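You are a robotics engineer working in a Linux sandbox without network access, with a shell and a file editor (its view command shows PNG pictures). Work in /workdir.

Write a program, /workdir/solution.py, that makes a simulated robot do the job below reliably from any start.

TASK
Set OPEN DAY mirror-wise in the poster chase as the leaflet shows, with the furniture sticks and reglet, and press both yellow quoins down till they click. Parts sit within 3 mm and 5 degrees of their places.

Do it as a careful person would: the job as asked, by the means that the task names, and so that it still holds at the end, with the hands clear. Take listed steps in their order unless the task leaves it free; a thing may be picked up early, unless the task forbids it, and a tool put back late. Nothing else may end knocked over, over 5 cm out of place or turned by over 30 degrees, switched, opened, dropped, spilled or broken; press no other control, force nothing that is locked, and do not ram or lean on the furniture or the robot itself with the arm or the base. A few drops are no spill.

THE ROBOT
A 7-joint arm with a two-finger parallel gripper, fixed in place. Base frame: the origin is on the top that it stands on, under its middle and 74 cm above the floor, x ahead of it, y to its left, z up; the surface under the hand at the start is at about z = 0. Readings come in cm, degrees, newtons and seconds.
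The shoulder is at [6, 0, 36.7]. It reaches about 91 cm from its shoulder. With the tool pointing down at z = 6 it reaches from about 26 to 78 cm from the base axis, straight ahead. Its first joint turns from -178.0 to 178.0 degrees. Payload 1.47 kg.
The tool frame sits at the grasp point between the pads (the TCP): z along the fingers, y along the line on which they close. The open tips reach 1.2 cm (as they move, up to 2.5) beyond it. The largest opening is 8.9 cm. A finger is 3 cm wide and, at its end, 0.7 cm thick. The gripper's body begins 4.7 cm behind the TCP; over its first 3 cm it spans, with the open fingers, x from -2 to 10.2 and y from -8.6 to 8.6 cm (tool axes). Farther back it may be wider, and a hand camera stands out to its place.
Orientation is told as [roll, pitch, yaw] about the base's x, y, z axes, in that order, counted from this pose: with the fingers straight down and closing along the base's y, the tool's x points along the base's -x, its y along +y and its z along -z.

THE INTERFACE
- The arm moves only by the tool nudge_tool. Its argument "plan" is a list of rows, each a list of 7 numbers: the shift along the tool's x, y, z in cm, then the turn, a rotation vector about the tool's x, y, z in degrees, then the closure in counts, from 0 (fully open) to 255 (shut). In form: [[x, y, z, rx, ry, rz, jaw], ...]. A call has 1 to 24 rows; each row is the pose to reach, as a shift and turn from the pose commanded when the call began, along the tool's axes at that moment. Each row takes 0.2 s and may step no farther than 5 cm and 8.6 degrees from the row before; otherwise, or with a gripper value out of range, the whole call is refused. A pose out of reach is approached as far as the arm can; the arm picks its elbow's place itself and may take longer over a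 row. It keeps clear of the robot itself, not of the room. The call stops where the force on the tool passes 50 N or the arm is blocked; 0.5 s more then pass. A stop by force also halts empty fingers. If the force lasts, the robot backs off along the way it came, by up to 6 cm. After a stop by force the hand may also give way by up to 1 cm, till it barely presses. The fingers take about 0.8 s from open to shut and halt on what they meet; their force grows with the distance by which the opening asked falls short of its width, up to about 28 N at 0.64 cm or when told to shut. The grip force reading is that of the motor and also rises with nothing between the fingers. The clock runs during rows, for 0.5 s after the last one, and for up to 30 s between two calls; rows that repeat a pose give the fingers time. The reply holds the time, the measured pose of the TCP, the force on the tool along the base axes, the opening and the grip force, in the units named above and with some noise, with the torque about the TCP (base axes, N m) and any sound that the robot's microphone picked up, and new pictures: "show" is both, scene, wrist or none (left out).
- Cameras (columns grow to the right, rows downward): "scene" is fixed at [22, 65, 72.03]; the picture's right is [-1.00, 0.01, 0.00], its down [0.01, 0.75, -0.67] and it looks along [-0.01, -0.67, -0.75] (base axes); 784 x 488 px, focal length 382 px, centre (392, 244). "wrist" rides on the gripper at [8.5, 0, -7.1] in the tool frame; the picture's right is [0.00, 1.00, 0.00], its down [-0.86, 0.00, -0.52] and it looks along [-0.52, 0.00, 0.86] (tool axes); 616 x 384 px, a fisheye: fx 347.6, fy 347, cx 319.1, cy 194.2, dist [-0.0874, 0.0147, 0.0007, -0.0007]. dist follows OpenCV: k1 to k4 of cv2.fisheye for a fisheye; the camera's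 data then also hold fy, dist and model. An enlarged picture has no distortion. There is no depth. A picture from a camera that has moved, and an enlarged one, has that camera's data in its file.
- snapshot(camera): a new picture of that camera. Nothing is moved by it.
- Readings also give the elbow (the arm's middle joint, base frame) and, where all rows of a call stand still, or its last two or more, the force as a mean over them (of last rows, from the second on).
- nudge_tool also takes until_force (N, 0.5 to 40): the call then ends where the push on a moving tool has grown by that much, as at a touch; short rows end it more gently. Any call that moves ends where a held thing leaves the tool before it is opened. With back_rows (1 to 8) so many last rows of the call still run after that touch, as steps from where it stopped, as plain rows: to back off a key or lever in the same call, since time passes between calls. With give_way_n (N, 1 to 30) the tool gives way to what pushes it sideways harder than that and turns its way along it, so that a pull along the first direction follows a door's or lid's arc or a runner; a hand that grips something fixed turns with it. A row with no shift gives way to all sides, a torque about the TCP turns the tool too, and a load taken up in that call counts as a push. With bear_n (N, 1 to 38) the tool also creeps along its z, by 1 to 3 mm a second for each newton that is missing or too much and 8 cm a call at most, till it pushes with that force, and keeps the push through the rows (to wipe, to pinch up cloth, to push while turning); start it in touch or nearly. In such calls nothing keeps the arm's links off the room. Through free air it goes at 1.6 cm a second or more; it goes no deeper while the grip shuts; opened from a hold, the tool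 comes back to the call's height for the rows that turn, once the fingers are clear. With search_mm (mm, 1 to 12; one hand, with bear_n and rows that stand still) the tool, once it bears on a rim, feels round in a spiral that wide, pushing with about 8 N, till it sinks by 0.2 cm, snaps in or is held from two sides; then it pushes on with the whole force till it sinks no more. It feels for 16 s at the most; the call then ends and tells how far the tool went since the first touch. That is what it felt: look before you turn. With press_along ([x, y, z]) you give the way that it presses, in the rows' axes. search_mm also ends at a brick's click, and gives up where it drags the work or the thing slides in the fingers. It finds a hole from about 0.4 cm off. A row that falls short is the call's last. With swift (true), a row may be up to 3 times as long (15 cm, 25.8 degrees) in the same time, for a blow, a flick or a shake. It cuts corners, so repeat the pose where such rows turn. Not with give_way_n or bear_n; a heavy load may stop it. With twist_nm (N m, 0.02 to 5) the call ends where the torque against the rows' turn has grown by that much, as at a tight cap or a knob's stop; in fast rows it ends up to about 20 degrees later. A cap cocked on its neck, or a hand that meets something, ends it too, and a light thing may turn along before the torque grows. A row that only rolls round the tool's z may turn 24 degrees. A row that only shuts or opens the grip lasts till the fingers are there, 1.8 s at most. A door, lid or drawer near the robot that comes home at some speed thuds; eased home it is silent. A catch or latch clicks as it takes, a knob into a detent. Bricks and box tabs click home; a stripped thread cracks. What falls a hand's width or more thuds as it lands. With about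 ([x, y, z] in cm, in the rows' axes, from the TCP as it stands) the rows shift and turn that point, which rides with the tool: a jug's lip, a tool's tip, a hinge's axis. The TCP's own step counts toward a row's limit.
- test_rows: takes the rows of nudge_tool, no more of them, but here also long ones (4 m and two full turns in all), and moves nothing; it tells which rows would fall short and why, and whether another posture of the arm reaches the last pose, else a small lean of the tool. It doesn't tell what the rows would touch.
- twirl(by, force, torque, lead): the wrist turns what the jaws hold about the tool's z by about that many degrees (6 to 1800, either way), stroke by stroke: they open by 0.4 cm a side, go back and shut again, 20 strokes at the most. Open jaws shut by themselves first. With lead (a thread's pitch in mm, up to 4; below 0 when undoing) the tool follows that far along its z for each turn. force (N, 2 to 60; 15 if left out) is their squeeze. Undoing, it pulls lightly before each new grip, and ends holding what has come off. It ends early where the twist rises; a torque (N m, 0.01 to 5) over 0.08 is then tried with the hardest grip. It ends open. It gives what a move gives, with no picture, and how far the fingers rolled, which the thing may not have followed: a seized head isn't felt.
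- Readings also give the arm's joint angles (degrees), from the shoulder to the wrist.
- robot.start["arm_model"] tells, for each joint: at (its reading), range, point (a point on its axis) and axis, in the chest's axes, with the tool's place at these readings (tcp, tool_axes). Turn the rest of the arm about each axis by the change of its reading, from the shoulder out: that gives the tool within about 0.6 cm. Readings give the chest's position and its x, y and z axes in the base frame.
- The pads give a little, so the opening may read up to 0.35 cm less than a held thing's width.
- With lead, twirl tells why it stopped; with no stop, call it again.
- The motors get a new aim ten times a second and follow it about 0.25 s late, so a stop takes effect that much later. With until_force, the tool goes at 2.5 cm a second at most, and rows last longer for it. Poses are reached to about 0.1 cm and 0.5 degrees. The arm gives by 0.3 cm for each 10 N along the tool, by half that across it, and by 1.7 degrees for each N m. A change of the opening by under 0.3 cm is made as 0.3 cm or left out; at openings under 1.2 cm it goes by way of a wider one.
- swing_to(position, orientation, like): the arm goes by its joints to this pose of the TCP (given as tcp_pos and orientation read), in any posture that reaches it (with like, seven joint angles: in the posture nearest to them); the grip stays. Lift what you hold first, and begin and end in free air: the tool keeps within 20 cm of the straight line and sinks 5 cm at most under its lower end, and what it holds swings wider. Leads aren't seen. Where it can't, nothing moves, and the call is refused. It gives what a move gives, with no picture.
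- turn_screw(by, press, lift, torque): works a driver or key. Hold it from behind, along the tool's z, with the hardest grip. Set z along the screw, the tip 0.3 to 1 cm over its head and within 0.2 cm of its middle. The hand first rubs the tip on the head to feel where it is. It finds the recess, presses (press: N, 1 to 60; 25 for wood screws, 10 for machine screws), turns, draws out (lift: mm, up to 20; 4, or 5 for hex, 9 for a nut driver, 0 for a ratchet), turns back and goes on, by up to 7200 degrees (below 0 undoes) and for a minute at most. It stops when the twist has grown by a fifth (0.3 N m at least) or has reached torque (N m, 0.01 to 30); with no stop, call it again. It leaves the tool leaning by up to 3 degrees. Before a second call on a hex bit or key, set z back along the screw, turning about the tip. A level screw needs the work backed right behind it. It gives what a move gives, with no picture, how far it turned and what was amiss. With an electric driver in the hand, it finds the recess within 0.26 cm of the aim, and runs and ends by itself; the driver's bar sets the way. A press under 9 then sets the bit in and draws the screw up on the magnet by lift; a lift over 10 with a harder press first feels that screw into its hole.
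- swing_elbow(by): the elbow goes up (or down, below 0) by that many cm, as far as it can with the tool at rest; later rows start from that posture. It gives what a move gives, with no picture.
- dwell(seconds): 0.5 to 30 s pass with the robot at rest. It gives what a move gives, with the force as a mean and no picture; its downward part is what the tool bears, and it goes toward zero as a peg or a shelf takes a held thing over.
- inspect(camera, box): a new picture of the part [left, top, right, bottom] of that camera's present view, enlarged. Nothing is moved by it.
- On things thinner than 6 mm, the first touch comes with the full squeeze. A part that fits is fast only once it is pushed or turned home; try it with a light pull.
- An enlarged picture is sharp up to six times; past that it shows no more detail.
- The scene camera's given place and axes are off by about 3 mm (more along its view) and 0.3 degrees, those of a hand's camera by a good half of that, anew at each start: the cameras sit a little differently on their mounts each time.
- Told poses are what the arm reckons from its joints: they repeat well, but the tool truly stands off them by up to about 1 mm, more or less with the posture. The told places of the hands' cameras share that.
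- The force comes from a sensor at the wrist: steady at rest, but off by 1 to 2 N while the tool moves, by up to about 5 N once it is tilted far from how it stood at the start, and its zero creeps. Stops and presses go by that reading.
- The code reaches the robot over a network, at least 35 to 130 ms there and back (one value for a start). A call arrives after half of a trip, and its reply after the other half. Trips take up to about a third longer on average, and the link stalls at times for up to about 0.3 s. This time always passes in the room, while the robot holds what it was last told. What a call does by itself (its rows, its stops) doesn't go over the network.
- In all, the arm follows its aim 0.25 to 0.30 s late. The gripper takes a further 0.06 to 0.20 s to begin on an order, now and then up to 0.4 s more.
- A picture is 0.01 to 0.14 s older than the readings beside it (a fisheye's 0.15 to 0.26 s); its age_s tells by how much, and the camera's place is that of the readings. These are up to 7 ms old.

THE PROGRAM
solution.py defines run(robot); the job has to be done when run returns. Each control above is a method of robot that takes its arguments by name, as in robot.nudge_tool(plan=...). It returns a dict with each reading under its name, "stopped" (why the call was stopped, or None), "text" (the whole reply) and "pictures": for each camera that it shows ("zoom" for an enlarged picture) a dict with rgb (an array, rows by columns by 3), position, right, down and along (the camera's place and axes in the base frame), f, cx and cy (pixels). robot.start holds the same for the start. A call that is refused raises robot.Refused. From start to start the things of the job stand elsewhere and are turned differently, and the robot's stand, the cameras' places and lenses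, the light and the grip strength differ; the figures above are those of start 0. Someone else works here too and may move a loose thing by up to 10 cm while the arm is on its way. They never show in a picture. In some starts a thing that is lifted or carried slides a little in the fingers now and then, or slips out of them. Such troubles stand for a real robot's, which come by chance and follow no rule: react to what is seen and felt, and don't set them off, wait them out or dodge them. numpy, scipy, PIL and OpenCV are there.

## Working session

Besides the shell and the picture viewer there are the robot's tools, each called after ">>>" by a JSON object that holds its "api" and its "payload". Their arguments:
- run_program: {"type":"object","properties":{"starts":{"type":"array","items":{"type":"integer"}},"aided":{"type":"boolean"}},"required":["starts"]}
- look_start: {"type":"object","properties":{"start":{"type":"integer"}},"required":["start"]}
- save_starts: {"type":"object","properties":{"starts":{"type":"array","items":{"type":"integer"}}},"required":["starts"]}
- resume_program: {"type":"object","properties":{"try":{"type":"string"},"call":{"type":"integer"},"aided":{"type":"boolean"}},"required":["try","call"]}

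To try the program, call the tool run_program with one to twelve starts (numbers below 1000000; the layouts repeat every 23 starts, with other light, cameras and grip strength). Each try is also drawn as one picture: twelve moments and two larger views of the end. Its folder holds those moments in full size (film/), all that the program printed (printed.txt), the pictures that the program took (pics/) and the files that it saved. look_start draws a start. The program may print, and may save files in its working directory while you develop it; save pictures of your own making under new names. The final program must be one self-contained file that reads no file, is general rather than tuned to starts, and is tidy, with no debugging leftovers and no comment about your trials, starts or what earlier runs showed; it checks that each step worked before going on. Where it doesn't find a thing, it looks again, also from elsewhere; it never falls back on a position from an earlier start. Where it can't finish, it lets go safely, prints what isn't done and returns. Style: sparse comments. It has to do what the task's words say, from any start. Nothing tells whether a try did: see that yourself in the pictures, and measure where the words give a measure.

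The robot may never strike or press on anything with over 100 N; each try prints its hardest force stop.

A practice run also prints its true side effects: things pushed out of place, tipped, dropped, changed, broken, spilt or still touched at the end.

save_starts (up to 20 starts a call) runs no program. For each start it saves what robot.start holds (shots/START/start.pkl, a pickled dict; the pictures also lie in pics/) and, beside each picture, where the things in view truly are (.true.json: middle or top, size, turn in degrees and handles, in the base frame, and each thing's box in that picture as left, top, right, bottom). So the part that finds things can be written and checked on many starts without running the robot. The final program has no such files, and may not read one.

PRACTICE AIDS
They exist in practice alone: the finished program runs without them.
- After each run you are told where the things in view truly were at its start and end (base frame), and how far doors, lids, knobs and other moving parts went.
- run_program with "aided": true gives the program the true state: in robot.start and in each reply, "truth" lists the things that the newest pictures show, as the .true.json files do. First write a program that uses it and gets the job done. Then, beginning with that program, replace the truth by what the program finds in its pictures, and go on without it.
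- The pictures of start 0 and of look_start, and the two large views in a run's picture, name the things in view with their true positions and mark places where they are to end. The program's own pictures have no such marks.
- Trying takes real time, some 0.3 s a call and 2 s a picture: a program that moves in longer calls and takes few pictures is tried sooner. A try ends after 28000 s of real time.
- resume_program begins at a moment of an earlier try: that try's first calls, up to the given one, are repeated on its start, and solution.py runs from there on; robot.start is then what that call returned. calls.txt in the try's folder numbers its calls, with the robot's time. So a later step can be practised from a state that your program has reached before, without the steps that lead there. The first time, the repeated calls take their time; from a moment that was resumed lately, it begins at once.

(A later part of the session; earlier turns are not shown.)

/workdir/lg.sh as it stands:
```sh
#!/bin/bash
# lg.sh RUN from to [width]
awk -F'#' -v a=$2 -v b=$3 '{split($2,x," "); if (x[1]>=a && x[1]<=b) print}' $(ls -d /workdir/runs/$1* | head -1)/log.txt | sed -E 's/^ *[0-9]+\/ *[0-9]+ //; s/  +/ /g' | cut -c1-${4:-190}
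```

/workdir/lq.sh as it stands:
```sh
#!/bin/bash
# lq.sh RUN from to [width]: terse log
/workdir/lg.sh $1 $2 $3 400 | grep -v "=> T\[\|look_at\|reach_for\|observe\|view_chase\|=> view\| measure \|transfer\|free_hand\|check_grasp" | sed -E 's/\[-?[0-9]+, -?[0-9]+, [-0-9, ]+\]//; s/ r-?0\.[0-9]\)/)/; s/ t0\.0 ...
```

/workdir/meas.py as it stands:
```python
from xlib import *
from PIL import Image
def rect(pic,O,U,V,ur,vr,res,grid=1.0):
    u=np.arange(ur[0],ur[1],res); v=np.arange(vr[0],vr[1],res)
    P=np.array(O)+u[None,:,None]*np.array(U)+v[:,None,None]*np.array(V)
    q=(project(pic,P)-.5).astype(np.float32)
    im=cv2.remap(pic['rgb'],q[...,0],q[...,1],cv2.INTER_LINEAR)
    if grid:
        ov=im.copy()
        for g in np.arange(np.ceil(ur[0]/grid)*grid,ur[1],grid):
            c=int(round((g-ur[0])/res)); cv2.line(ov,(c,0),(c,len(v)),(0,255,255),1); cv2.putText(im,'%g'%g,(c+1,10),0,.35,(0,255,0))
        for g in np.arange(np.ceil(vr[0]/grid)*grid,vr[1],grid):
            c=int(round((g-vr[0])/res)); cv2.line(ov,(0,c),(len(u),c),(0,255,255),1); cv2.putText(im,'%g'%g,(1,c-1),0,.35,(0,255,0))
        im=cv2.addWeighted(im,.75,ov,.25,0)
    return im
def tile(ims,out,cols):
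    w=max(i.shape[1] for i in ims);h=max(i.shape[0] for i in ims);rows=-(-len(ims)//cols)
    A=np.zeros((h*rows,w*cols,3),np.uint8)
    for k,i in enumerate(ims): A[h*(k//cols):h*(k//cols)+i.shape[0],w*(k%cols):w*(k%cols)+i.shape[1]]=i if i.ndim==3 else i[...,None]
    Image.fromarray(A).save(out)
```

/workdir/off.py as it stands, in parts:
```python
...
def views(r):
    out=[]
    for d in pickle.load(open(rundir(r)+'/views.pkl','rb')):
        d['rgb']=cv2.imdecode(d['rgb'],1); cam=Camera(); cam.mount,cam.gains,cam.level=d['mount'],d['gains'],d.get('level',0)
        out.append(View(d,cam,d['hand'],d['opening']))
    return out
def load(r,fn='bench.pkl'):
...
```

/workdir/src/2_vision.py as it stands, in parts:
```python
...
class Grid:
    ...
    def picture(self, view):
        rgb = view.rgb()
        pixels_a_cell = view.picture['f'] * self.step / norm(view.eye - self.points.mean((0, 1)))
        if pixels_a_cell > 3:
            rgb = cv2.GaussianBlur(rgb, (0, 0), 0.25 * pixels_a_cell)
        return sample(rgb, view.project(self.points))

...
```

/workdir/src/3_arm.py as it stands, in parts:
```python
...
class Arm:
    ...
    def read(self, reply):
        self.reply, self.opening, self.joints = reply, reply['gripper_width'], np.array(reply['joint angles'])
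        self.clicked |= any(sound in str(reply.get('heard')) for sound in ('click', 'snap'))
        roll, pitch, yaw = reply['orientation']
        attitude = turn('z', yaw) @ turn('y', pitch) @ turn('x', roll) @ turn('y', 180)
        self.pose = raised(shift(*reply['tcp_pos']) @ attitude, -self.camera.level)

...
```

>>> {"api": "run_program", "payload": {"starts": [0,11,12,14,22,8]}}

```text
start 0: the program ran to its end; ended at 1228 s after 820 calls; force stops 1, the hardest at 50 N; side effects: none; picture: runs/024_start0/film.png
truly, at the start (base frame, cm): poster chase middle [47.1, 19.1, 1.0], turned 178.0 degrees; letter o block middle [82.3, 18.5, 1.2], turned -35.0 degrees; letter p block middle [71.9, 3.2, 1.2], turned -64.0 degrees; letter e block middle [81.2, 3.4, 1.2], turned 87.0 degrees; letter n block middle [48.3, 34.2, 1.2], turned -28.0 degrees; letter d block middle [62.8, 19.4, 1.2], turned 62.0 degrees; letter a block middle [68.0, 26.9, 1.2], turned 171.0 degrees; letter y block middle [73.8, 11.0, 1.2], turned 88.0 degrees; short furniture stick middle [23.8, 28.4, 0.8], turned -7.0 degrees; short furniture stick middle [24.2, 20.2, 0.8], turned 174.0 degrees; thin reglet middle [20.4, 9.3, 0.8], turned -170.0 degrees; long furniture stick middle [34.7, 1.2, 0.8], turned 17.0 degrees; long quoin middle [26.2, 33.8, 0.6], turned -10.0 degrees; short quoin middle [9.1, 22.8, 0.6], turned 172.0 degrees; leaflet middle [50.0, -15.3, 13.3], turned -174.0 degrees; letter b block middle [63.0, 10.9, 1.2], turned -176.0 degrees
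truly, at the end (base frame, cm): poster chase middle [47.1, 19.1, 1.0], turned 178.0 degrees; letter o block middle [43.7, 15.5, 1.6], turned -2.0 degrees; letter p block middle [47.1, 15.4, 1.6], turned 178.0 degrees; letter e block middle [50.2, 15.3, 1.6], turned 178.0 degrees; letter n block middle [53.4, 15.2, 1.6], turned -2.0 degrees; letter d block middle [44.1, 21.4, 1.6], turned 178.0 degrees; letter a block middle [48.6, 21.2, 1.6], turned 178.0 degrees; letter y block middle [53.2, 21.1, 1.6], turned 178.0 degrees; short furniture stick middle [48.8, 24.7, 1.2], turned -3.0 degrees; short furniture stick middle [48.4, 12.0, 1.2], turned 178.0 degrees; thin reglet middle [48.6, 18.3, 1.2], turned 178.0 degrees; long furniture stick middle [41.1, 19.3, 1.2], turned 88.0 degrees; long quoin middle [40.7, 26.7, 2.6], turned -17.0 degrees; short quoin middle [9.1, 22.8, 0.6], turned 172.0 degrees; letter b block middle [63.0, 10.9, 1.2], turned -176.0 degrees; leaflet middle [50.0, -15.3, 13.3], turned -174.0 degrees
truly, parts that move: proof press carriage slides from 0 (shut) to 600 (open) mm: 0 at the start, 0 to 0 on the way, 0 at the end; proof press roller turns from 0 (shut) to 360 (open) degrees: 0 at the start, 0 to 0 on the way, 0 at the end
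FAKE DROP letter N -2.6 1.0 13 #86
left the tool; looking again
FAKE DROP letter P -4.6 -3.1 12 #193
left the tool; looking again
FAKE DROP letter O -4.7 -4.9 1 #280
left the tool; looking again
FAKE DROP letter Y -7.0 5.7 15 #400
left the tool; looking again
FAKE DROP letter D -4.6 0.5 -13 #499
left the tool; looking again
there is no way to get at the E; looking again
FAKE DROP side stick -7.8 -8.9 2 #624
left the tool; looking again
FAKE DROP long quoin 7.4 -7.6 -21 #719
left the tool; looking again
the fingers did not get hold of the long quoin; looking again
the long stick is not where it was; looking again
there is no way to get at the short quoin; looking again
there is no way to get at the short quoin; looking again
there is no way to get at the short quoin; looking again
there is no way to get at the short quoin; looking again
there is no way to get at the short quoin; looking again
there is no way to get at the short quoin; looking again
there is no way to get at the short quoin; looking again
not done: foot stick, side stick, long quoin, short quoin
too many troubles
done 9/13, clock 1228, real 1226, calls 820

start 11: the program ran to its end; ended at 997 s after 662 calls; force stops 1, the hardest at 123 N; side effects: none; picture: runs/024_start11/film.png
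truly, at the start (base frame, cm): poster chase middle [41.0, 24.0, 1.0], turned 180.0 degrees; letter o block middle [62.6, 29.1, 1.2], turned 25.0 degrees; letter p block middle [75.2, 22.0, 1.2], turned 46.0 degrees; letter e block middle [72.1, 3.9, 1.2], turned -146.0 degrees; letter n block middle [42.6, 3.1, 1.2], turned 87.0 degrees; letter d block middle [55.1, 39.9, 1.2], turned -110.0 degrees; letter a block middle [19.2, 30.3, 1.2], turned 30.0 degrees; letter y block middle [43.1, 41.7, 1.2], turned 157.0 degrees; short furniture stick middle [27.3, 30.2, 0.8], turned 90.0 degrees; short furniture stick middle [21.5, 14.9, 0.8], turned 169.0 degrees; thin reglet middle [13.0, 24.7, 0.8], turned 180.0 degrees; long furniture stick middle [29.3, 6.6, 0.8], turned -177.0 degrees; long quoin middle [20.1, 39.5, 0.6], turned -140.0 degrees; short quoin middle [7.8, 33.8, 0.6], turned -130.0 degrees; letter b block middle [58.0, 15.9, 1.2], turned -176.0 degrees; letter v block middle [74.4, 33.5, 1.2], turned -178.0 degrees
truly, at the end (base frame, cm): poster chase middle [41.0, 24.0, 1.0], turned 180.0 degrees; letter o block middle [37.7, 20.3, 1.6], turned 0.0 degrees; letter p block middle [41.1, 20.3, 1.6], turned 180.0 degrees; letter e block middle [44.2, 20.3, 1.6], turned 180.0 degrees; letter n block middle [47.5, 20.3, 1.6], turned 0.0 degrees; letter d block middle [37.9, 26.2, 1.6], turned 180.0 degrees; letter a block middle [42.4, 26.2, 1.6], turned 180.0 degrees; letter y block middle [47.0, 26.2, 1.6], turned 180.0 degrees; short furniture stick middle [42.5, 16.9, 1.2], turned 0.0 degrees; short furniture stick middle [42.5, 29.6, 1.2], turned 180.0 degrees; thin reglet middle [42.5, 23.2, 1.2], turned 180.0 degrees; long furniture stick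 middle [35.0, 23.9, 1.2], turned -90.0 degrees; long quoin middle [42.5, 31.2, 1.5], turned 0.0 degrees; short quoin middle [33.4, 24.0, 1.5], turned -180.0 degrees; letter b block middle [58.0, 15.9, 1.2], turned -176.0 degrees; leaflet middle [48.2, -13.3, 13.3], turned 179.0 degrees
truly, parts that move: proof press carriage slides from 0 (shut) to 600 (open) mm: 0 at the start, 0 to 3.7 on the way, 3.5 at the end; proof press roller turns from 0 (shut) to 360 (open) degrees: 0 at the start, 0 to 5.2 on the way, 5 at the end
FAKE DROP letter E 6.0 -7.7 10 #137
left the tool; looking again
FAKE DROP letter Y -4.7 6.5 -34 #324
left the tool; looking again
FAKE DROP foot stick -3.4 4.6 32 #466
left the tool; looking again
OPEN DAY is set and locked
done 13/13, clock 997, real 932, calls 662

start 12: the program ran to its end; ended at 1157 s after 759 calls; force stops 0; side effects: none; picture: runs/024_start12/film.png
truly, at the start (base frame, cm): poster chase middle [45.1, 20.1, 1.0], turned 176.0 degrees; letter o block middle [87.0, 2.4, 1.2], turned 127.0 degrees; letter p block middle [77.7, 20.0, 1.2], turned 55.0 degrees; letter e block middle [61.7, 27.9, 1.2], turned 98.0 degrees; letter n block middle [43.2, 36.2, 1.2], turned -154.0 degrees; letter d block middle [69.3, 23.6, 1.2], turned 110.0 degrees; letter a block middle [57.1, 2.7, 1.2], turned -171.0 degrees; letter y block middle [77.7, -0.8, 1.2], turned -163.0 degrees; short furniture stick middle [21.2, 15.8, 0.8], turned -175.0 degrees; short furniture stick middle [32.2, 35.2, 0.8], turned 172.0 degrees; thin reglet middle [41.6, 0.8, 0.8], turned 172.0 degrees; long furniture stick middle [20.4, 11.3, 0.8], turned 178.0 degrees; long quoin middle [26.3, 23.1, 0.6], turned -31.0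 degrees; short quoin middle [10.8, 27.9, 0.6], turned -27.0 degrees; letter b block middle [63.0, 10.9, 1.2], turned -176.0 degrees; leaflet middle [52.1, -17.5, 13.3], turned -178.0 degrees
truly, at the end (base frame, cm): poster chase middle [45.2, 20.1, 1.0], turned 176.0 degrees; letter o block middle [41.5, 16.6, 1.6], turned 176.0 degrees; letter p block middle [45.0, 16.4, 1.6], turned 176.0 degrees; letter e block middle [48.1, 16.2, 1.6], turned 176.0 degrees; letter n block middle [51.3, 16.0, 1.6], turned 176.0 degrees; letter d block middle [42.2, 22.6, 1.6], turned 176.0 degrees; letter a block middle [46.7, 22.3, 1.6], turned 176.0 degrees; letter y block middle [51.3, 21.9, 1.6], turned 176.0 degrees; short furniture stick middle [47.0, 25.6, 1.2], turned 176.0 degrees; short furniture stick middle [46.2, 13.0, 1.2], turned 176.0 degrees; thin reglet middle [46.6, 19.3, 1.2], turned 176.0 degrees; long furniture stick middle [39.1, 20.5, 1.2], turned -94.0 degrees; long quoin middle [47.1, 27.2, 1.5], turned -4.0 degrees; short quoin middle [37.6, 20.6, 1.5], turned 177.0 degrees; letter b block middle [63.0, 10.9, 1.2], turned -176.0 degrees; leaflet middle [52.1, -17.5, 13.3], turned -178.0 degrees
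truly, parts that move: proof press carriage slides from 0 (shut) to 600 (open) mm: 0 at the start, 0 to 0 on the way, 0 at the end; proof press roller turns from 0 (shut) to 360 (open) degrees: 0 at the start, 0 to 0 on the way, 0 at the end
FAKE DROP letter E 4.2 -0.3 -32 #113
left the tool; looking again
FAKE DROP letter O -3.6 7.9 31 #228
left the tool; looking again
FAKE DROP letter A -8.7 2.1 -20 #369
left the tool; looking again
FAKE DROP letter D 4.3 -4.7 34 #451
left the tool; looking again
FAKE DROP foot stick -4.9 -0.4 6 #548
left the tool; looking again
OPEN DAY is set and locked
done 13/13, clock 1157, real 1098, calls 759

start 14: the program ran to its end; ended at 1323 s after 856 calls; force stops 0; side effects: none; picture: runs/024_start14/film.png
truly, at the start (base frame, cm): poster chase middle [47.4, 19.5, 1.0], turned -176.0 degrees; letter o block middle [84.2, 5.4, 1.2], turned -118.0 degrees; letter p block middle [77.5, 35.6, 1.2], turned -95.0 degrees; letter e block middle [40.8, 34.7, 1.2], turned -35.0 degrees; letter n block middle [68.8, 3.0, 1.2], turned -155.0 degrees; letter d block middle [73.5, 12.2, 1.2], turned -165.0 degrees; letter a block middle [70.0, 24.6, 1.2], turned 21.0 degrees; letter y block middle [70.1, 34.8, 1.2], turned -6.0 degrees; short furniture stick middle [51.1, 1.8, 0.8], turned 168.0 degrees; short furniture stick middle [15.9, 27.3, 0.8], turned -115.0 degrees; thin reglet middle [28.3, 32.9, 0.8], turned 110.0 degrees; long furniture stick middle [29.1, 17.2, 0.8], turned -110.0 degrees; long quoin middle [54.4, 38.8, 0.6], turned 4.0 degrees; short quoin middle [20.9, 14.5, 0.6], turned -62.0 degrees
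truly, at the end (base frame, cm): poster chase middle [47.4, 19.5, 1.0], turned -176.0 degrees; letter o block middle [44.3, 15.6, 1.6], turned 4.0 degrees; letter p block middle [47.7, 15.8, 1.6], turned -176.0 degrees; letter e block middle [50.8, 16.0, 1.6], turned -176.0 degrees; letter n block middle [54.0, 16.2, 1.6], turned -176.0 degrees; letter d block middle [44.1, 21.5, 1.6], turned -176.0 degrees; letter a block middle [48.6, 21.8, 1.6], turned -176.0 degrees; letter y block middle [53.2, 22.1, 1.6], turned -176.0 degrees; short furniture stick middle [49.3, 12.6, 1.2], turned -176.0 degrees; short furniture stick middle [48.5, 25.2, 1.2], turned -176.0 degrees; thin reglet middle [48.9, 18.9, 1.2], turned 4.0 degrees; long furniture stick middle [41.4, 19.1, 1.2], turned -86.0 degrees; long quoin middle [48.4, 26.8, 1.5], turned 4.0 degrees; short quoin middle [39.8, 19.0, 1.5], turned -176.0 degrees; letter b block middle [63.0, 10.9, 1.2], turned -176.0 degrees; leaflet middle [48.0, -15.4, 13.3], turned 179.0 degrees
truly, parts that move: proof press carriage slides from 0 (shut) to 600 (open) mm: 0 at the start, 0 to 0 on the way, 0 at the end; proof press roller turns from 0 (shut) to 360 (open) degrees: 0 at the start, 0 to 0 on the way, 0 at the end
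FAKE DROP letter N -2.6 1.0 13 #83
left the tool; looking again
FAKE DROP letter P -4.6 -3.1 12 #182
left the tool; looking again
FAKE DROP letter O -4.7 -4.9 1 #266
left the tool; looking again
a place is out of reach; looking again
FAKE DROP letter D -4.6 0.5 -13 #497
left the tool; looking again
FAKE DROP side stick -7.8 -8.9 2 #583
left the tool; looking again
FAKE DROP long quoin 7.4 -7.6 -21 #726
left the tool; looking again
OPEN DAY is set and locked
done 13/13, clock 1323, real 1257, calls 856

start 22: the program ran to its end; ended at 1306 s after 862 calls; force stops 0; side effects: none; picture: runs/024_start22/film.png
truly, at the start (base frame, cm): poster chase middle [44.5, 19.1, 1.0], turned 179.0 degrees; letter o block middle [87.1, 6.7, 1.2], turned 102.0 degrees; letter p block middle [79.8, 20.3, 1.2], turned 46.0 degrees; letter e block middle [73.4, 13.8, 1.2], turned -7.0 degrees; letter n block middle [52.3, 34.5, 1.2], turned -16.0 degrees; letter d block middle [62.5, 22.0, 1.2], turned 154.0 degrees; letter a block middle [70.7, 30.6, 1.2], turned -69.0 degrees; letter y block middle [54.1, 3.9, 1.2], turned 142.0 degrees; short furniture stick middle [8.2, 32.7, 0.8], turned 152.0 degrees; short furniture stick middle [20.1, 24.8, 0.8], turned 178.0 degrees; thin reglet middle [33.8, 3.6, 0.8], turned -26.0 degrees; long furniture stick middle [23.0, 9.7, 0.8], turned 180.0 degrees; long quoin middle [22.5, 29.2, 0.6], turned 176.0 degrees; short quoin middle [24.6, 18.7, 0.6], turned -108.0 degrees; leaflet middle [57.1, -12.1, 13.3], turned 179.0 degrees; letter b block middle [63.0, 10.9, 1.2], turned -176.0 degrees
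truly, at the end (base frame, cm): poster chase middle [44.6, 19.1, 1.0], turned 179.0 degrees; letter o block middle [41.1, 15.5, 1.6], turned 179.0 degrees; letter p block middle [44.6, 15.4, 1.6], turned 179.0 degrees; letter e block middle [47.7, 15.3, 1.6], turned 179.0 degrees; letter n block middle [50.9, 15.3, 1.6], turned -1.0 degrees; letter d block middle [41.5, 21.4, 1.6], turned 179.0 degrees; letter a block middle [46.0, 21.3, 1.6], turned 179.0 degrees; letter y block middle [50.6, 21.2, 1.6], turned 179.0 degrees; short furniture stick middle [45.9, 12.0, 1.2], turned -1.0 degrees; short furniture stick middle [46.2, 24.6, 1.2], turned 179.0 degrees; thin reglet middle [46.0, 18.3, 1.2], turned -1.0 degrees; long furniture stick middle [38.5, 19.3, 1.2], turned 89.0 degrees; long quoin middle [46.2, 26.3, 1.5], turned -1.0 degrees; short quoin middle [37.0, 19.3, 1.5], turned 178.0 degrees; letter b block middle [63.0, 10.9, 1.2], turned -176.0 degrees; leaflet middle [57.1, -12.1, 13.3], turned 179.0 degrees
truly, parts that move: proof press carriage slides from 0 (shut) to 600 (open) mm: 0 at the start, 0 to 0 on the way, 0 at the end; proof press roller turns from 0 (shut) to 360 (open) degrees: 0 at the start, 0 to 0 on the way, 0 at the end
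no clear way for the arm; looking again
FAKE DROP letter N 8.1 -7.7 9 #108
left the tool; looking again
a place is out of reach; looking again
FAKE DROP letter O -1.7 -6.8 -32 #315
left the tool; looking again
FAKE DROP letter D -7.7 8.4 -23 #484
left the tool; looking again
no clear way for the arm; looking again
FAKE DROP side stick -5.9 7.9 17 #625
left the tool; looking again
there is no way to get at the E; looking again
FAKE DROP long quoin 4.8 4.9 25 #746
left the tool; looking again
OPEN DAY is set and locked
done 13/13, clock 1306, real 1236, calls 862

start 8: the program ran to its end; ended at 1065 s after 828 calls; force stops 0; side effects: none; picture: runs/024_start8/film.png
truly, at the start (base frame, cm): poster chase middle [36.3, -36.2, 1.0], turned 48.0 degrees; letter o block middle [26.6, -7.2, 1.2], turned -137.0 degrees; letter p block middle [19.4, 2.1, 1.2], turned -161.0 degrees; letter e block middle [32.1, 2.8, 1.2], turned 96.0 degrees; letter n block middle [17.4, -30.4, 1.2], turned 42.0 degrees; letter d block middle [51.4, -18.4, 1.2], turned 135.0 degrees; letter a block middle [21.6, -20.8, 1.2], turned 0.0 degrees; letter y block middle [43.0, -4.4, 1.2], turned 129.0 degrees; short furniture stick middle [51.4, -49.1, 0.8], turned 143.0 degrees; short furniture stick middle [56.0, -46.2, 0.8], turned -45.0 degrees; thin reglet middle [61.5, -28.5, 0.8], turned 16.0 degrees; long furniture stick middle [64.1, -39.3, 0.8], turned 69.0 degrees; long quoin middle [58.5, -61.1, 0.6], turned 161.0 degrees; short quoin middle [46.8, -55.3, 0.6], turned -109.0 degrees; leaflet middle [67.7, -7.8, 13.3], turned -45.0 degrees; letter b block middle [32.6, -12.7, 1.2], turned -41.0 degrees
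truly, at the end (base frame, cm): poster chase middle [36.3, -36.2, 1.0], turned 48.0 degrees; letter o block middle [28.9, -35.2, 3.9], turned 81.0 degrees; letter p block middle [33.5, -33.9, 1.6], turned 48.0 degrees; letter e block middle [31.5, -36.2, 1.6], turned 48.0 degrees; letter n block middle [29.4, -38.6, 1.6], turned 48.0 degrees; letter d block middle [51.4, -18.4, 1.2], turned 135.0 degrees; letter a block middle [21.6, -20.8, 1.2], turned 0.0 degrees; letter y block middle [43.0, -4.4, 1.2], turned 129.0 degrees; short furniture stick middle [40.0, 12.1, 0.8], turned -161.0 degrees; short furniture stick middle [30.1, -32.6, 1.2], turned -132.0 degrees; thin reglet middle [61.5, -28.5, 0.8], turned 16.0 degrees; long furniture stick middle [64.1, -39.3, 0.8], turned 69.0 degrees; long quoin middle [58.5, -61.1, 0.6], turned 161.0 degrees; short quoin middle [46.8, -55.3, 0.6], turned -109.0 degrees; letter b block middle [32.6, -12.7, 1.2], turned -41.0 degrees; letter v block middle [8.6, -13.5, 1.2], turned -43.0 degrees
FAKE DROP head stick -6.7 6.9 16 #54
left the tool; looking again
FAKE DROP letter P 6.5 -1.1 2 #196
left the tool; looking again
FAKE DROP letter O -4.1 5.6 32 #278
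left the tool; looking again
the O is not where it was; looking again
no loose O is to be seen; looking again
no loose O is to be seen; looking again
no loose O is to be seen; looking again
no loose O is to be seen; looking again
no loose O is to be seen; looking again
no loose O is to be seen; looking again
no loose O is to be seen; looking again
no loose O is to be seen; looking again
not done: letter O, reglet, letter Y, letter A, letter D, foot stick, side stick, long quoin, short quoin
too many troubles
done 4/13, clock 1065, real 1178, calls 828
```

```bash
cd /workdir; grep -n "passed its limit" runs/024_*/log.txt | cut -c1-250; grep -c TROUBLE runs/024_*/log.txt
```

```text
runs/024_start0/log.txt:1565:  1088/1048 #744        . nudge 1  H(40.59,25.61,5.84 h-13.1 l-0.0 r0.0) w 0.0 F [-0.9, -0.8, 2.1] [37, 26, 0, 136, 1, 17, 48] stopped in row 1: the force on the tool passed its limit at 50 N (the readings are from after 
runs/024_start11/log.txt:97:   104/ 134 #52          . swing 0  H(15.36,-44.87,32.19 h-64.0 l-25.9 r6.7) w 9.01 F [0.1, -1.2, 4.1] [-69, 18, -3, 93, -8, 93, -6] the force on the tool passed its limit at 123 N (the readings are from after the stop); t
runs/024_start0/log.txt:28
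runs/024_start11/log.txt:3
runs/024_start12/log.txt:5
runs/024_start14/log.txt:8
runs/024_start22/log.txt:11
runs/024_start8/log.txt:13
```

View /workdir/runs/024_start11/film.png

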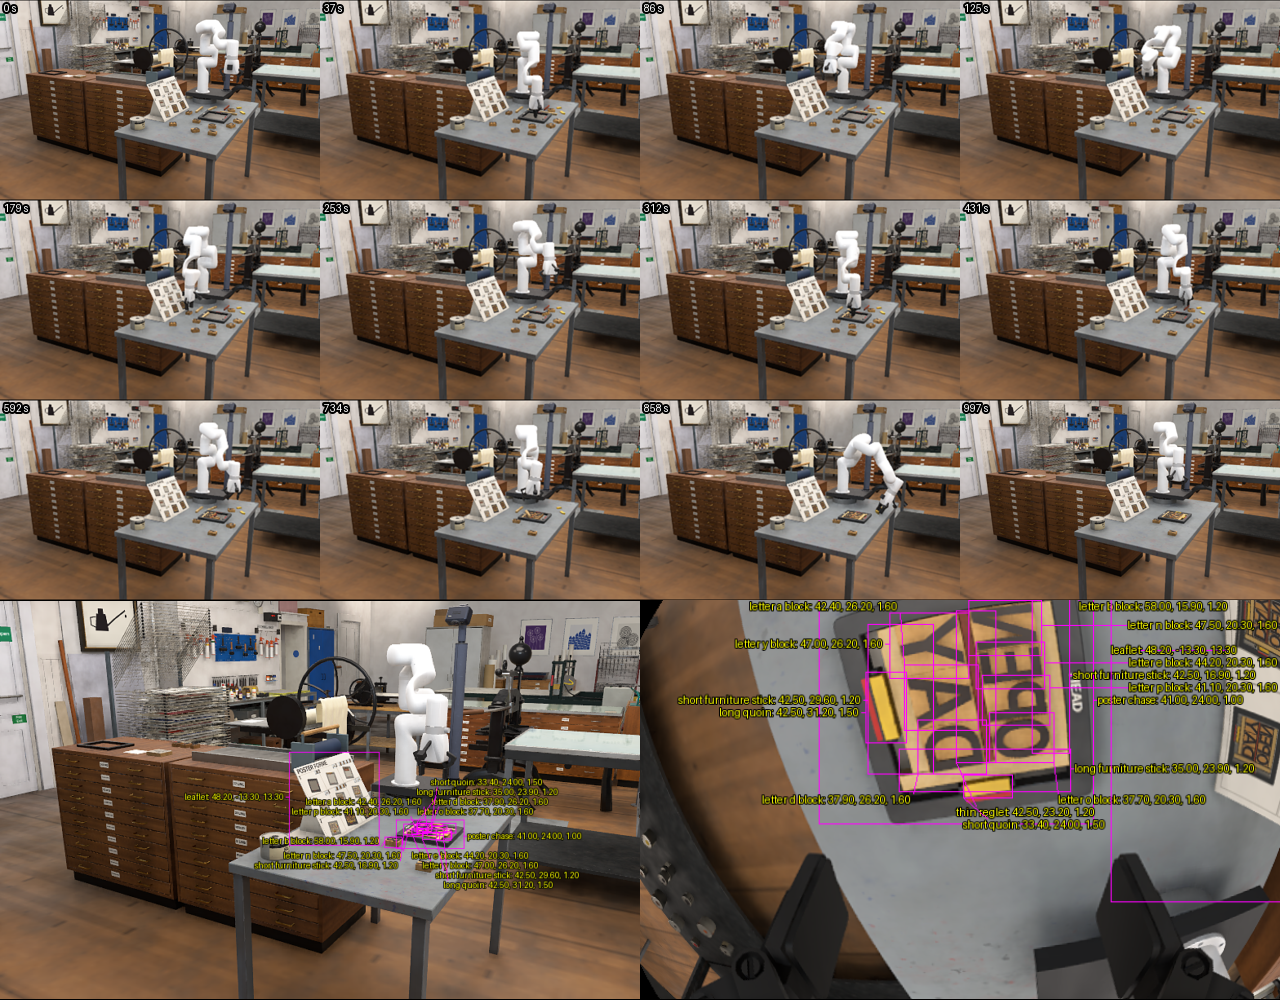

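```bash
cd /workdir && ./lg.sh 024_start11 28 70 190 | grep -v "observe\|recognise\|=> view" | sed -E 's/ F \[.*\] \[/ [/' | cut -c1-170; python3 - <<'E'
import pickle,numpy as np
np.set_printoptions(precision=1,suppress=True)
d=pickle.load(open('/workdir/runs/024_start11/bench.pkl','rb'))
for p,h in d['fixtures']: print(p[:3,3],h,np.degrees(np.arctan2(p[1,0],p[0,0])).round())
E
cat t_survey.py; cat off.py
```

```text
#28 view_chase 14 0
#29 . swing 0 H(41.34,24.33,14.01 h34.7 l-0.0 r0.0) w 8.88 [33, 12, 0, 137, 0, 30, 0] 
#30 view_chase 14 115
#31 . swing 0 H(41.32,24.37,13.97 h149.7 l0.1 r0.0) w 8.88 [32, 12, 1, 137, 0, 30, -114] 
#32 view_chase 28 0
#33 . swing 0 H(41.29,24.35,27.97 h34.7 l0.1 r0.1) w 8.88 [35, -4, -1, 130, 0, 54, 0] 
#34 calibrate => [P(41.01,23.97,-0.00 y179.8 t0.0) 0.88]
#34 explore [[ -2.17 -16.87 1. ] [ 85.48 -13.88 1. ] [ -7.83 -15.23 1. ] ..18]
#34 look_round [27.58 30.39 1. ]
#34 look_at [27.58 30.39 1. ] 16 36
#35 . swing 0 H(28.03,30.81,27.99 h54.6 l9.8 r-0.1) w 8.88 [53, -21, 1, 148, 0, 42, -1] 
#36 look_round [43.4 41.05 1. ]
#36 look_at [43.4 41.05 1. ] 16 36
#37 . swing 0 H(43.76,41.45,28.05 h47.8 l9.9 r0.0) w 8.88 [48, 13, 0, 111, 0, 45, 0] 
#38 look_round [62.91 29.44 1. ]
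#38 look_at [62.91 29.44 1. ] 16 36
#39 . swing 0 H(63.32,29.84,27.97 h27.4 l10.0 r-0.1) w 8.88 [26, 29, 0, 88, 0, 52, 0] 
#40 look_round [72.52 4.02 1. ]
#40 look_at [72.52 4.02 1. ] 16 36
#41 . swing 0 H(73.07,4.05,27.97 h3.3 l9.9 r-0.1) w 8.88 [3, 34, 0, 79, 0, 56, 0] 
#42 look_round [42.98 3.19 1. ]
#42 look_at [42.98 3.19 1. ] 16 36
#43 . swing 0 H(56.85,3.43,29.44 h3.4 l9.9 r0.0) w 8.88 [4, 2, 0, 122, 0, 45, 0] 
#44 . swing 0 H(43.52,3.21,28.00 h4.8 l10.3 r0.0) w 8.88 [4, -21, 0, 149, 0, 41, 0] 
#45 look_round [ 8.03 34.19 1. ]
#45 look_at [ 8.03 34.19 1. ] 16 36
#46 . swing 0 H(38.52,15.48,29.46 h14.1 l9.6 r-0.2) w 8.88 [26, -26, 0, 150, -2, 46, 14] 
#47 . swing 0 H(8.42,34.51,27.98 h41.6 l10.2 r0.1) w 8.88 [88, -26, 1, 152, -9, 47, 54] 
#48 look_round [ -7.83 -15.23 1. ]
#48 look_at [ -7.83 -15.23 1. ] 16 36
#49 . swing 0 H(26.27,15.10,27.61 h9.1 l1.7 r8.1) w 8.88 [42, -39, 0, 159, -8, 63, 37] 
#50 . swing 0 H(31.30,-5.59,35.18 h-21.9 l-9.7 r11.0) w 8.88 [-4, -32, 0, 141, -8, 84, 19] 
#51 . swing 0 H(28.76,-42.32,38.20 h-53.4 l-22.2 r8.4) w 8.88 [-53, 19, -3, 81, -8, 100, -2] 
#52 . swing 0 H(15.36,-44.87,32.19 h-64.0 l-25.9 r6.7) w 9.01 [-69, 18, -3, 93, -8, 93, -6] the force on the tool passed its limit at 123 N (the readings are from after t
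#53 . nudge 9 H(28.98,-42.22,38.18 h-53.6 l-22.2 r7.9) w 8.88 [-58, 19, 1, 81, -9, 101, -1] {'stops so far': '1, the hardest at 123 N'}
#54 . swing 0 H(40.05,-0.44,35.21 h-3.3 l-23.6 r3.2) w 8.88 [0, -5, 0, 117, -1, 92, 4] {'stops so far': '1, the hardest at 123 N'}
#55 . swing 0 H(20.28,25.45,30.77 h45.7 l-26.1 r-0.3) w 8.88 [53, -11, 2, 131, 5, 86, 8] {'stops so far': '1, the hardest at 123 N'}
#56 REFUSED swing_to it found no way there; nothing moved
#57 REFUSED swing_to it found no way there; nothing moved
#58 . swing 0 H(5.31,19.11,29.67 h69.3 l-27.6 r-0.8) w 8.88 [79, -31, 3, 149, 8, 88, 10] {'stops so far': '1, the hardest at 123 N'}
#59 REFUSED swing_to it found no way there; nothing moved
#60 REFUSED swing_to it found no way there; nothing moved
#61 REFUSED swing_to it found no way there; nothing moved
#62 REFUSED swing_to it found no way there; nothing moved
#63 REFUSED swing_to it found no way there; nothing moved
#64 REFUSED swing_to it found no way there; nothing moved
#65 . swing 0 H(20.20,1.31,28.07 h-57.0 l4.3 r33.8) w 8.88 [23, -36, 0, 156, -10, 92, 81] {'stops so far': '1, the hardest at 123 N'}
#66 . swing 0 H(7.14,-14.45,23.37 h-177.6 l45.0 r-0.1) w 8.88 [-34, -36, -2, 169, -27, 85, 153] {'stops so far': '1, the hardest at 123 N'}
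#67 look_round [ -2.17 -16.87 1. ]
#67 look_at [ -2.17 -16.87 1. ] 16 36
#68 . swing 0 H(12.00,-11.89,23.42 h-160.9 l44.9 r-0.1) w 8.88 [-12, -35, -3, 168, -25, 87, 156] {'stops so far': '1, the hardest at 123 N'}
#69 advance 
#69 transfer short stickP(27.28,30.27,0.80 y90.1 t0.0) head stick
#69 pick short stickP(27.28,30.27,0.80 y90.1 t0.0) head stick
#69 reach_for short stickP(27.28,30.27,0.80 y90.1 t0.0) head stick
#70 . swing 0 H(27.26,31.77,11.89 h90.1 l0.1 r0.0) w 8.88 [52, 9, 3, 147, -1, 23, -33] {'stops so far': '1, the hardest at 123 N'}
[0.2 4.3 8.4] [14.2 17.9  2. ] 0.0
[0.  0.  3.5] [11.   4.6  3.5] 0.0
[0.  0.  3.5] [11.   4.6  3.5] 45.0
[0.  0.  3.5] [11.   4.6  3.5] 90.0
[0.  0.  3.5] [11.   4.6  3.5] 135.0
[ 48.8 -11.9  13. ] [21.   0.5 15.3] 179.0
[ 48.7 -17.1   6.5] [21.   6.2  6.5] 179.0
[ 48.8 -13.9   0.5] [21.   9.5  0.5] 179.0
[ 89.5 -14.7   5. ] [6.6 5.3 5. ] 22.0
[ 41.3 -26.   18. ] [77.9  0.  18. ] 180.0
[ 19.  -49.3  43.7] [4.8 6.  6.2] -67.0
[ 16.8 -44.9  43. ] [2.1 4.  3.3] -67.0
[ 20.7 -54.9  36. ] [2.8 4.  3. ] -67.0
[ 21.1 -54.3  41. ] [4.  4.  5.2] -67.0
import pickle,json,time,sys
exec(open('src/1_model.py').read()+open('src/2_vision.py').read())
from meas import tile
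np.set_printoptions(suppress=True,precision=2,linewidth=150)
def mk(p,cam):
    h=np.eye(4);h[:3,:3]=p['R'];h[:3,3]=p['p']; return View(p,cam,h,p['w'])
if __name__=='__main__':
  ims=[]
  for s in(2,5,13,17,18,20):
    cam=Camera(); V=[mk(p,cam) for p in pickle.load(open(f'runs/009_start{s}/pics.pkl','rb'))]
    t=time.time(); b=balance_colours(cam,V); t1=time.time(); L=find_leaflet(V); t2=time.time()
    scr=ROBOT_STAND+leaflet_boxes(L)
    C=chase_guesses(V,Grid((0,-75),(90,75),RIM,.3),scr); t3=time.time()
    M=TableMap(V,b,scr); t4=time.time()
    print(s,cam.gains,round(b),'leaf',apply(L,[0,9.65,0]),round(bearing(L[:,0])),'chase',C[0][:2,3],round(bearing(C[0][:,0])),np.diff([t,t1,t2,t3,t4]))
    im=np.dstack([M.warm*255,M.bare*120+(M.inland>0)*40,M.covered*200]).astype(np.uint8)
    for bx in M.strangers(scr+chase_walls(C[0]))+scr: cv2.polylines(im,[cv2.convexHull(M.grid.polygon(bx.corners()))],True,(255,255,0),1,shift=4)
    ims.append(im[::-1])
  tile(ims,'my/a.png',3)
# offline helpers: load(run) -> Compositor with saved bench, views
import pickle,time,json,glob,sys
exec(''.join(open(f).read() for f in sorted(glob.glob('/workdir/src/[0-9]_*.py'))))
sys.path.insert(0,'/workdir')
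from meas import tile
np.set_printoptions(suppress=True,precision=2,linewidth=170)
def rundir(r): return sorted(glob.glob(f'/workdir/runs/{r}*'))[0]
def views(r):
    out=[]
    for d in pickle.load(open(rundir(r)+'/views.pkl','rb')):
        d['rgb']=cv2.imdecode(d['rgb'],1); cam=Camera(); cam.mount,cam.gains,cam.level=d['mount'],d['gains'],d.get('level',0)
        out.append(View(d,cam,d['hand'],d['opening']))
    return out
def load(r,fn='bench.pkl'):
    class R:
        start=pickle.load(open('/workdir/shots/0/start.pkl','rb')); Refused=KeyError
        def test_rows(plan): return {}
    c=Compositor(R); d=pickle.load(open(rundir(r)+'/'+fn,'rb'))
    t=TableMap.__new__(TableMap); t.grid=Grid((-30,-100),(110,100),1.0,0.4); t.inland=d['inland']
    b=c.bench=Bench(t,[Box(*x) for x in d['fixtures']],d['chase'])
    b.loose=[Part(SHAPES[n],p) for n,p in d['loose']]; b.placed={FORME[i]:Part(SHAPES[n],p) for i,(n,p) in zip(d.get('slots',range(13)),d['placed'])}; b.unknown=d['unknown']
    c.arm.aim=c.arm.pose=d['aim']; c.arm.joints=np.array(d['joints']); c.arm.links.__dict__=d['links']; c.arm.opening=d['opening']
    return c
def draw(v,sh,pose,im=None,col=(0,255,0)):
    im=v.picture['rgb'].copy() if im is None else im
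    for _,pts,_,_ in (outline(sh,apply(inv(pose),v.eye)) if sh else chase_outline(apply(inv(pose),v.eye))):
        for q in v.project(apply(pose,pts)): cv2.circle(im,tuple(((q-.5)*16).astype(int)),16,col,-1,shift=4)
    return im
if __name__=='__main__':
    V=views(sys.argv[1]); sc=float(sys.argv[2])
    tile([cv2.resize(V[int(i)].picture['rgb'],None,fx=sc,fy=sc,interpolation=cv2.INTER_AREA) for i in sys.argv[3:]],'/workdir/my/a.png',min(len(sys.argv)-3,int(3/sc)))
```

```bash
cd /workdir && ./lq.sh 024_start0 719 760 190 | grep -v "fit \[\|recognise" | cut -c1-170; echo; ./lq.sh 024_start8 278 325 190 | grep -v "fit \[" | cut -c1-170
```

```text
#719 . swing 0 H(40.17,26.95,8.65 h-22.9) w 1.28  
#719 FAKE DROP long quoin 7.4 -7.6 -21
#720 . nudge 1 H(40.19,26.93,8.65 h-22.9) w 2.16  
#721 . nudge 2 H(40.21,26.96,11.62 h-22.9) w 2.16  
#722 . nudge 1 H(40.23,26.95,11.62 h-22.8) w 0.0  
#722 !! TROUBLE left the tool
#722 recover 
#723 . dwell 0 H(40.23,26.94,11.61 h-22.8) w 0.0  
#723 find_chase 
#724 . swing 0 H(47.36,19.14,15.18 h24.7) w 0.0  
#725 . nudge 1 H(47.34,19.10,15.16 h24.6) w 8.84  
#726 study long quoin [40.23 26.95 11.46] 9
#727 . swing 0 H(38.70,26.06,18.14 h38.1 l10.0) w 8.84  
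#729 . swing 0 H(44.53,30.56,17.30 h38.1 l-14.9) w 8.84  
#730 locate [view165 view166] long quoin [40.23 26.95 11.46] 9
#730 locate => [0.86 long quoinP(40.41,25.66,3.07 y-13.9 t89.6)]
#730 look_round [40.23 26.95 11.46]
#731 . swing 0 H(40.38,27.35,27.98 h38.2 l9.8) w 8.84  
#732 review 
#732 misplaced 0.24
#732 find_chase -45
#733 . swing 0 H(47.40,19.17,15.13 h-20.3) w 8.84  
#734 find_chase 60
#735 . swing 0 H(47.34,19.17,15.21 h85.0) w 8.84  
#736 misplaced => [[foot stick P(49.62,24.54,1.20 y177.7)]]
#736 advance 
#736 pick long quoinP(40.41,25.66,3.07 y-13.9 t89.6) None
#737 . swing 0 H(41.98,25.29,14.29 h-14.1) w 8.84  
#738 . nudge 1 H(41.99,25.29,14.28 h-14.1) w 5.44  
#738 sight long quoinP(40.41,25.66,3.07 y-13.9 t89.6)
#740 . nudge 3 H(40.30,25.61,8.30 h-13.0) w 5.44  
#740 sight long quoinP(40.38,25.61,3.07 y-13.1 t89.6)
#742 . nudge 2 H(40.43,25.62,8.32 h-13.0) w 3.84  
#743 . nudge 8 6.0 H(40.39,25.57,5.30 h-13.0) w 3.84  
#744 . nudge 1 H(40.59,25.61,5.84 h-13.1) w 0.0 F [-0.9, -0.8, 2.1]  stopped in row 1: the force on the tool passed its limit at 50 N (the readings are from after the sto
#745 . nudge 1 H(40.62,25.61,5.80 h-13.1) w 3.88  {'stops so far': '1, the hardest at 50 N'}
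#746 . nudge 4 H(41.83,25.28,14.34 h-13.1) w 3.88  {'stops so far': '1, the hardest at 50 N'}
#746 !! TROUBLE the fingers did not get hold of the long quoin
#746 recover 
#747 . dwell 0 H(41.82,25.28,14.31 h-13.1) w 3.88  {'stops so far': '1, the hardest at 50 N'}
#747 find_chase 
#748 . swing 0 H(47.30,19.09,15.14 h24.9) w 3.88  {'stops so far': '1, the hardest at 50 N'}
#749 . nudge 1 H(47.31,19.10,15.14 h24.8) w 8.87  {'stops so far': '1, the hardest at 50 N'}
#750 look_round [40.44 25.67 5.14]
#751 . swing 0 H(40.57,26.07,27.93 h36.9 l10.2) w 8.87  {'stops so far': '1, the hardest at 50 N'}
#752 review 
#752 misplaced 0.29
#752 find_chase -45
#753 . swing 0 H(47.40,19.08,15.16 h-20.2) w 8.87  {'stops so far': '1, the hardest at 50 N'}
#754 find_chase 60
#755 . swing 0 H(47.42,19.10,15.18 h84.9) w 8.87  {'stops so far': '1, the hardest at 50 N'}
#756 misplaced => [[side stick P(41.10,18.31,1.20 y87.4)]]
#756 advance 
#756 pick long stickP(41.10,18.31,1.20 y87.4) None
#756 !! TROUBLE there is no room to take the long stick
#756 slide long stickP(41.10,18.31,1.20 y87.4)
#757 . nudge 1 H(47.41,19.10,15.17 h84.8) w 0.0  {'stops so far': '1, the hardest at 50 N'}
#758 . swing 0 H(43.69,18.32,12.10 h-0.0 l-25.0) w 0.0  {'stops so far': '1, the hardest at 50 N'}
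#758 sight long stickP(41.10,18.31,1.20 y87.4)
#759 !! TROUBLE the long stick is not where it was
#759 recover 
#760 . dwell 0 H(43.70,18.33,12.10 h0.0 l-25.0) w 0.0  {'stops so far': '1, the hardest at 50 N'}
#760 find_chase 

#278 . swing 0 H(29.23,-35.67,7.78 h-99.7) w 5.08  
#278 FAKE DROP letter O -4.1 5.6 32
#279 . nudge 1 H(29.26,-35.68,7.80 h-99.6) w 5.88  
#280 . nudge 2 H(29.27,-35.64,10.76 h-99.7) w 5.88  
#281 . nudge 1 H(29.31,-35.63,10.77 h-99.6) w 0.0  
#281 !! TROUBLE left the tool
#281 recover 
#282 . dwell 0 H(29.31,-35.63,10.77 h-99.6) w 0.0  
#282 find_chase 
#283 . swing 0 H(36.24,-36.41,15.09 h-50.3) w 0.0  
#284 . nudge 1 H(36.21,-36.37,15.03 h-50.2) w 8.84  
#285 study O [ 29.31 -35.63 10.74] 9
#286 . swing 0 H(28.34,-34.40,17.83 h-56.7 l9.9) w 8.84  
#288 . swing 0 H(32.33,-40.48,16.91 h-56.7 l-14.9) w 8.84  
#289 locate [view68 view69] O [ 29.31 -35.63 10.74] 9
#289 locate => [0.73 OH(20.12,-43.70,1.15 h44.9)]
#289 look_round [ 29.31 -35.63 10.74]
#290 . swing 0 H(29.52,-36.12,27.59 h-56.7 l9.9) w 8.84  
#291 review 
#291 misplaced 0.24
#291 find_chase -45
#292 . swing 0 H(36.39,-36.33,15.03 h-95.1) w 8.84  
#293 recognise view71 [ 30.02 -32.69 1.2 ] => [[0.44 short stick P(29.91,-32.68,1.20 y48.3)]]
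#293 recognise view71 [ 29.23 -38.61 1.55] => [[0.70 N P(29.29,-38.66,1.55 y47.9)]]
#293 recognise view71 [ 31.39 -36.18 1.55] => [[0.55 E P(31.43,-36.23,1.55 y48.6)] [0.42 E P(30.92,-36.80,1.55 y-131.4)]]
#293 recognise view71 [ 33.42 -33.91 1.55] => [[0.87 P P(33.41,-33.90,1.55 y48.3)] [0.30 P P(34.32,-33.01,1.55 y-82.5)]]
#293 misplaced => []
#293 advance 
#293 pick OH(20.12,-43.70,1.15 h44.9) letter O
#294 . swing 0 H(23.77,-47.43,10.63 h-45.0 l-29.8) w 8.84  
#295 . nudge 1 H(23.80,-47.43,10.64 h-45.0 l-29.8) w 5.56  
#295 sight OH(20.12,-43.70,1.15 h44.9)
#296 recognise view72 [ 20.12 -43.7 1.15] => [[0.32 Y P(18.76,-44.31,1.15 y42.0)] [0.31 Y P(18.76,-44.31,1.15 y-138.0)] [0.30 V P(18.72,-43.90,1.15 y42.0)] ..6]
#296 recognise view72 [ 20.12 -43.7 1.15] => [[0.72 A P(18.92,-44.93,2.35 y-137.9 t90.0)] [0.72 A P(18.92,-44.93,2.35 y42.1 t90.0)] [0.72 Y P(18.99,-44.65,2.55 y-134.9 t9
#296 !! TROUBLE the O is not where it was
#296 recover 
#297 . dwell 0 H(23.80,-47.43,10.64 h-45.0 l-29.8) w 5.56  
#297 look_round [ 20.97 -44.56 3.12]
#298 . swing 0 H(21.07,-45.09,27.58 h-71.5 l10.1) w 5.56  
#299 . nudge 1 H(21.09,-45.10,27.59 h-71.4 l10.1) w 8.84  
#300 advance 
#300 study O [ 20.12 -43.7 1.15] 9
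#301 . swing 0 H(19.55,-42.22,17.79 h-71.9 l10.1) w 8.84  
#303 . swing 0 H(21.80,-49.20,16.89 h-71.9 l-14.8) w 8.84  
#304 locate [view74 view75] O [ 20.12 -43.7 1.15] 9
#304 locate => [0.50 OP(21.83,-49.92,4.92 y169.2 t93.4)]
#304 look_round [ 20.12 -43.7 1.15]
#305 . swing 0 H(20.20,-44.21,27.68 h-72.1 l10.1) w 8.84  
#306 look_round [ 20.12 -34.7 1. ]
#307 . swing 0 H(20.24,-35.18,27.66 h-67.8 l10.4) w 8.84  
#308 look_round [ 11.12 -43.7 1. ]
#309 . swing 0 H(11.07,-44.26,27.56 h-83.5 l9.9) w 8.84  
#310 look_round [ 29.12 -43.7 1. ]
#311 . swing 0 H(29.18,-44.21,27.59 h-62.4 l10.0) w 8.84  
#312 look_round [ 20.12 -52.7 1. ]
#313 . swing 0 H(20.28,-53.17,27.58 h-75.1 l9.9) w 8.84  
#314 survey 
#314 panorama 40.00
#315 . swing 0 H(15.73,-36.75,40.03 h-75.1 l7.9) w 8.84  
#316 . swing 0 H(18.26,-33.83,40.03 h-69.9 l8.0) w 8.84  
#318 . swing 0 H(35.51,-20.64,39.99 h-34.9 l7.8) w 8.84  
#320 . swing 0 H(41.95,0.09,39.96 h0.1 l7.9) w 8.84  
#322 . swing 0 H(35.48,20.61,39.97 h35.1 l8.0) w 8.84  
#324 . swing 0 H(18.22,33.77,40.02 h70.0 l8.1) w 8.84  
```

```bash
cd /workdir && OMP_NUM_THREADS=1 python3 - <<'E'
exec(open('off.py').read().split("if __name__")[0])
A=views('024_start8'); B=views('024_start0')
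tile([cv2.resize(v.picture['rgb'],None,fx=.7,fy=.7,interpolation=cv2.INTER_AREA) for v in [A[68],A[69],A[70],A[72],B[165],B[166],B[171],B[172]]],'my/a.png',4)
E
```

```text
(no output)
```

View /workdir/my/a.png

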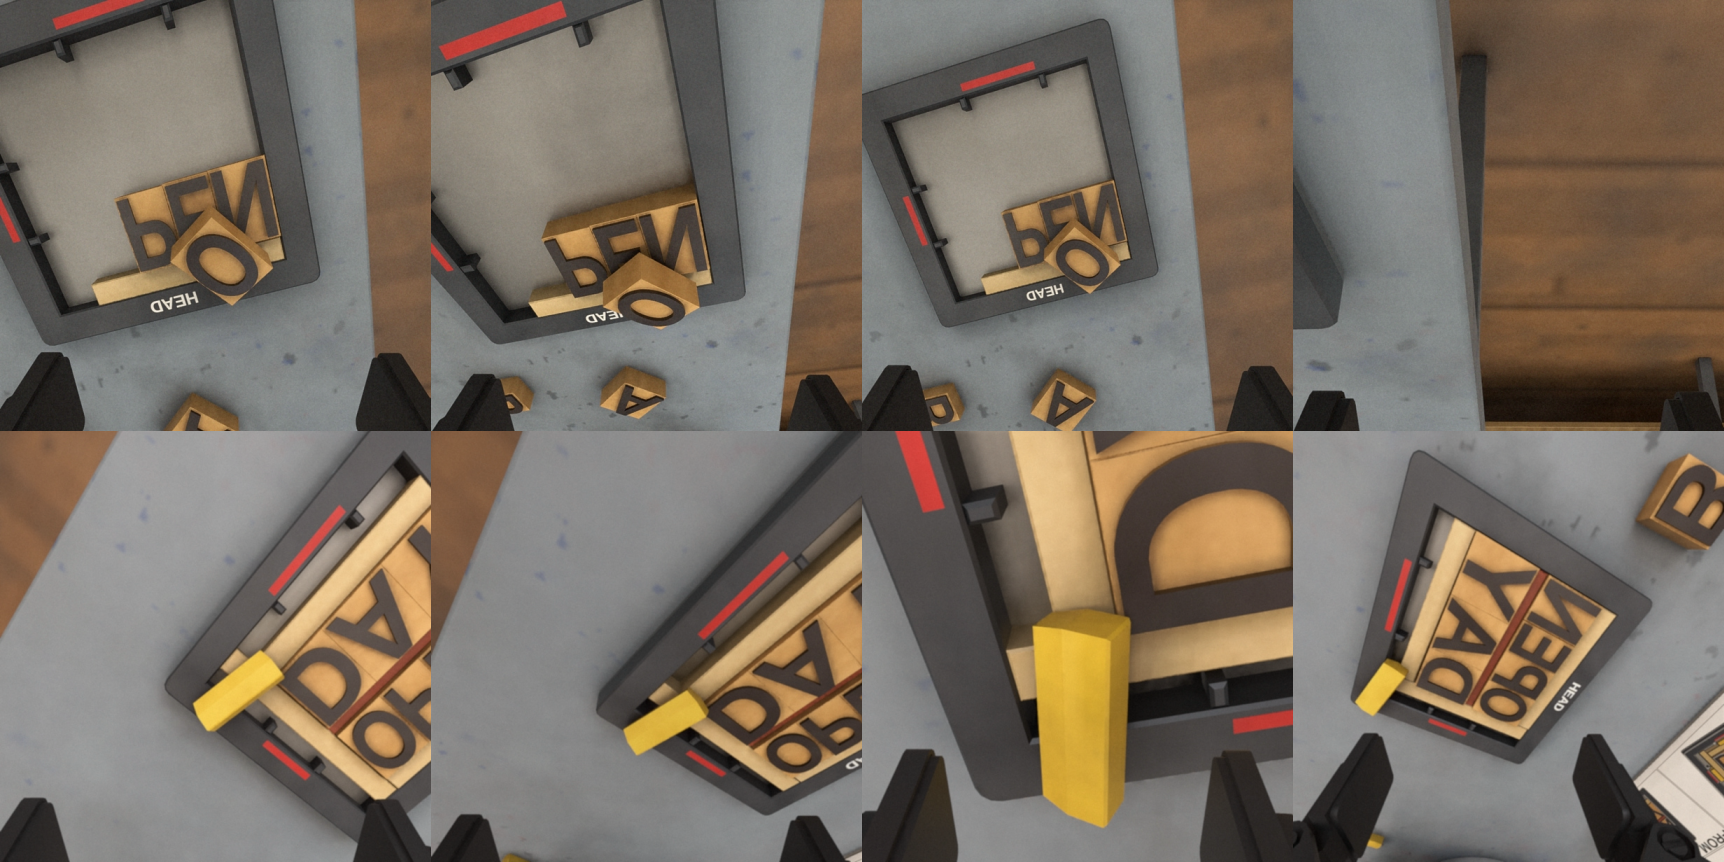

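```bash
cd /workdir && grep -n "TROUBLE" runs/024_start{0,14,22}/log.txt | grep -v "left the tool\|short quoin" | sed -E 's/log.txt:[0-9]+: *[0-9]+\/ *[0-9]+ //; s/ +!! TROUBLE//' | cut -c1-100
```

```text
runs/024_start0/#535 there is no room to take the E
runs/024_start0/#535 there is no way to get at the E
runs/024_start0/#746 the fingers did not get hold of the long quoin
runs/024_start0/#756 there is no room to take the long stick
runs/024_start0/#759 the long stick is not where it was
runs/024_start14/#395 a place is out of reach
runs/024_start14/#403 there is no room to take the Y
runs/024_start22/#53 no clear way for the arm
runs/024_start22/#198 a place is out of reach
runs/024_start22/#206 there is no room to take the E
runs/024_start22/#554 no clear way for the arm
runs/024_start22/#661 there is no room to take the E
runs/024_start22/#661 there is no way to get at the E
```

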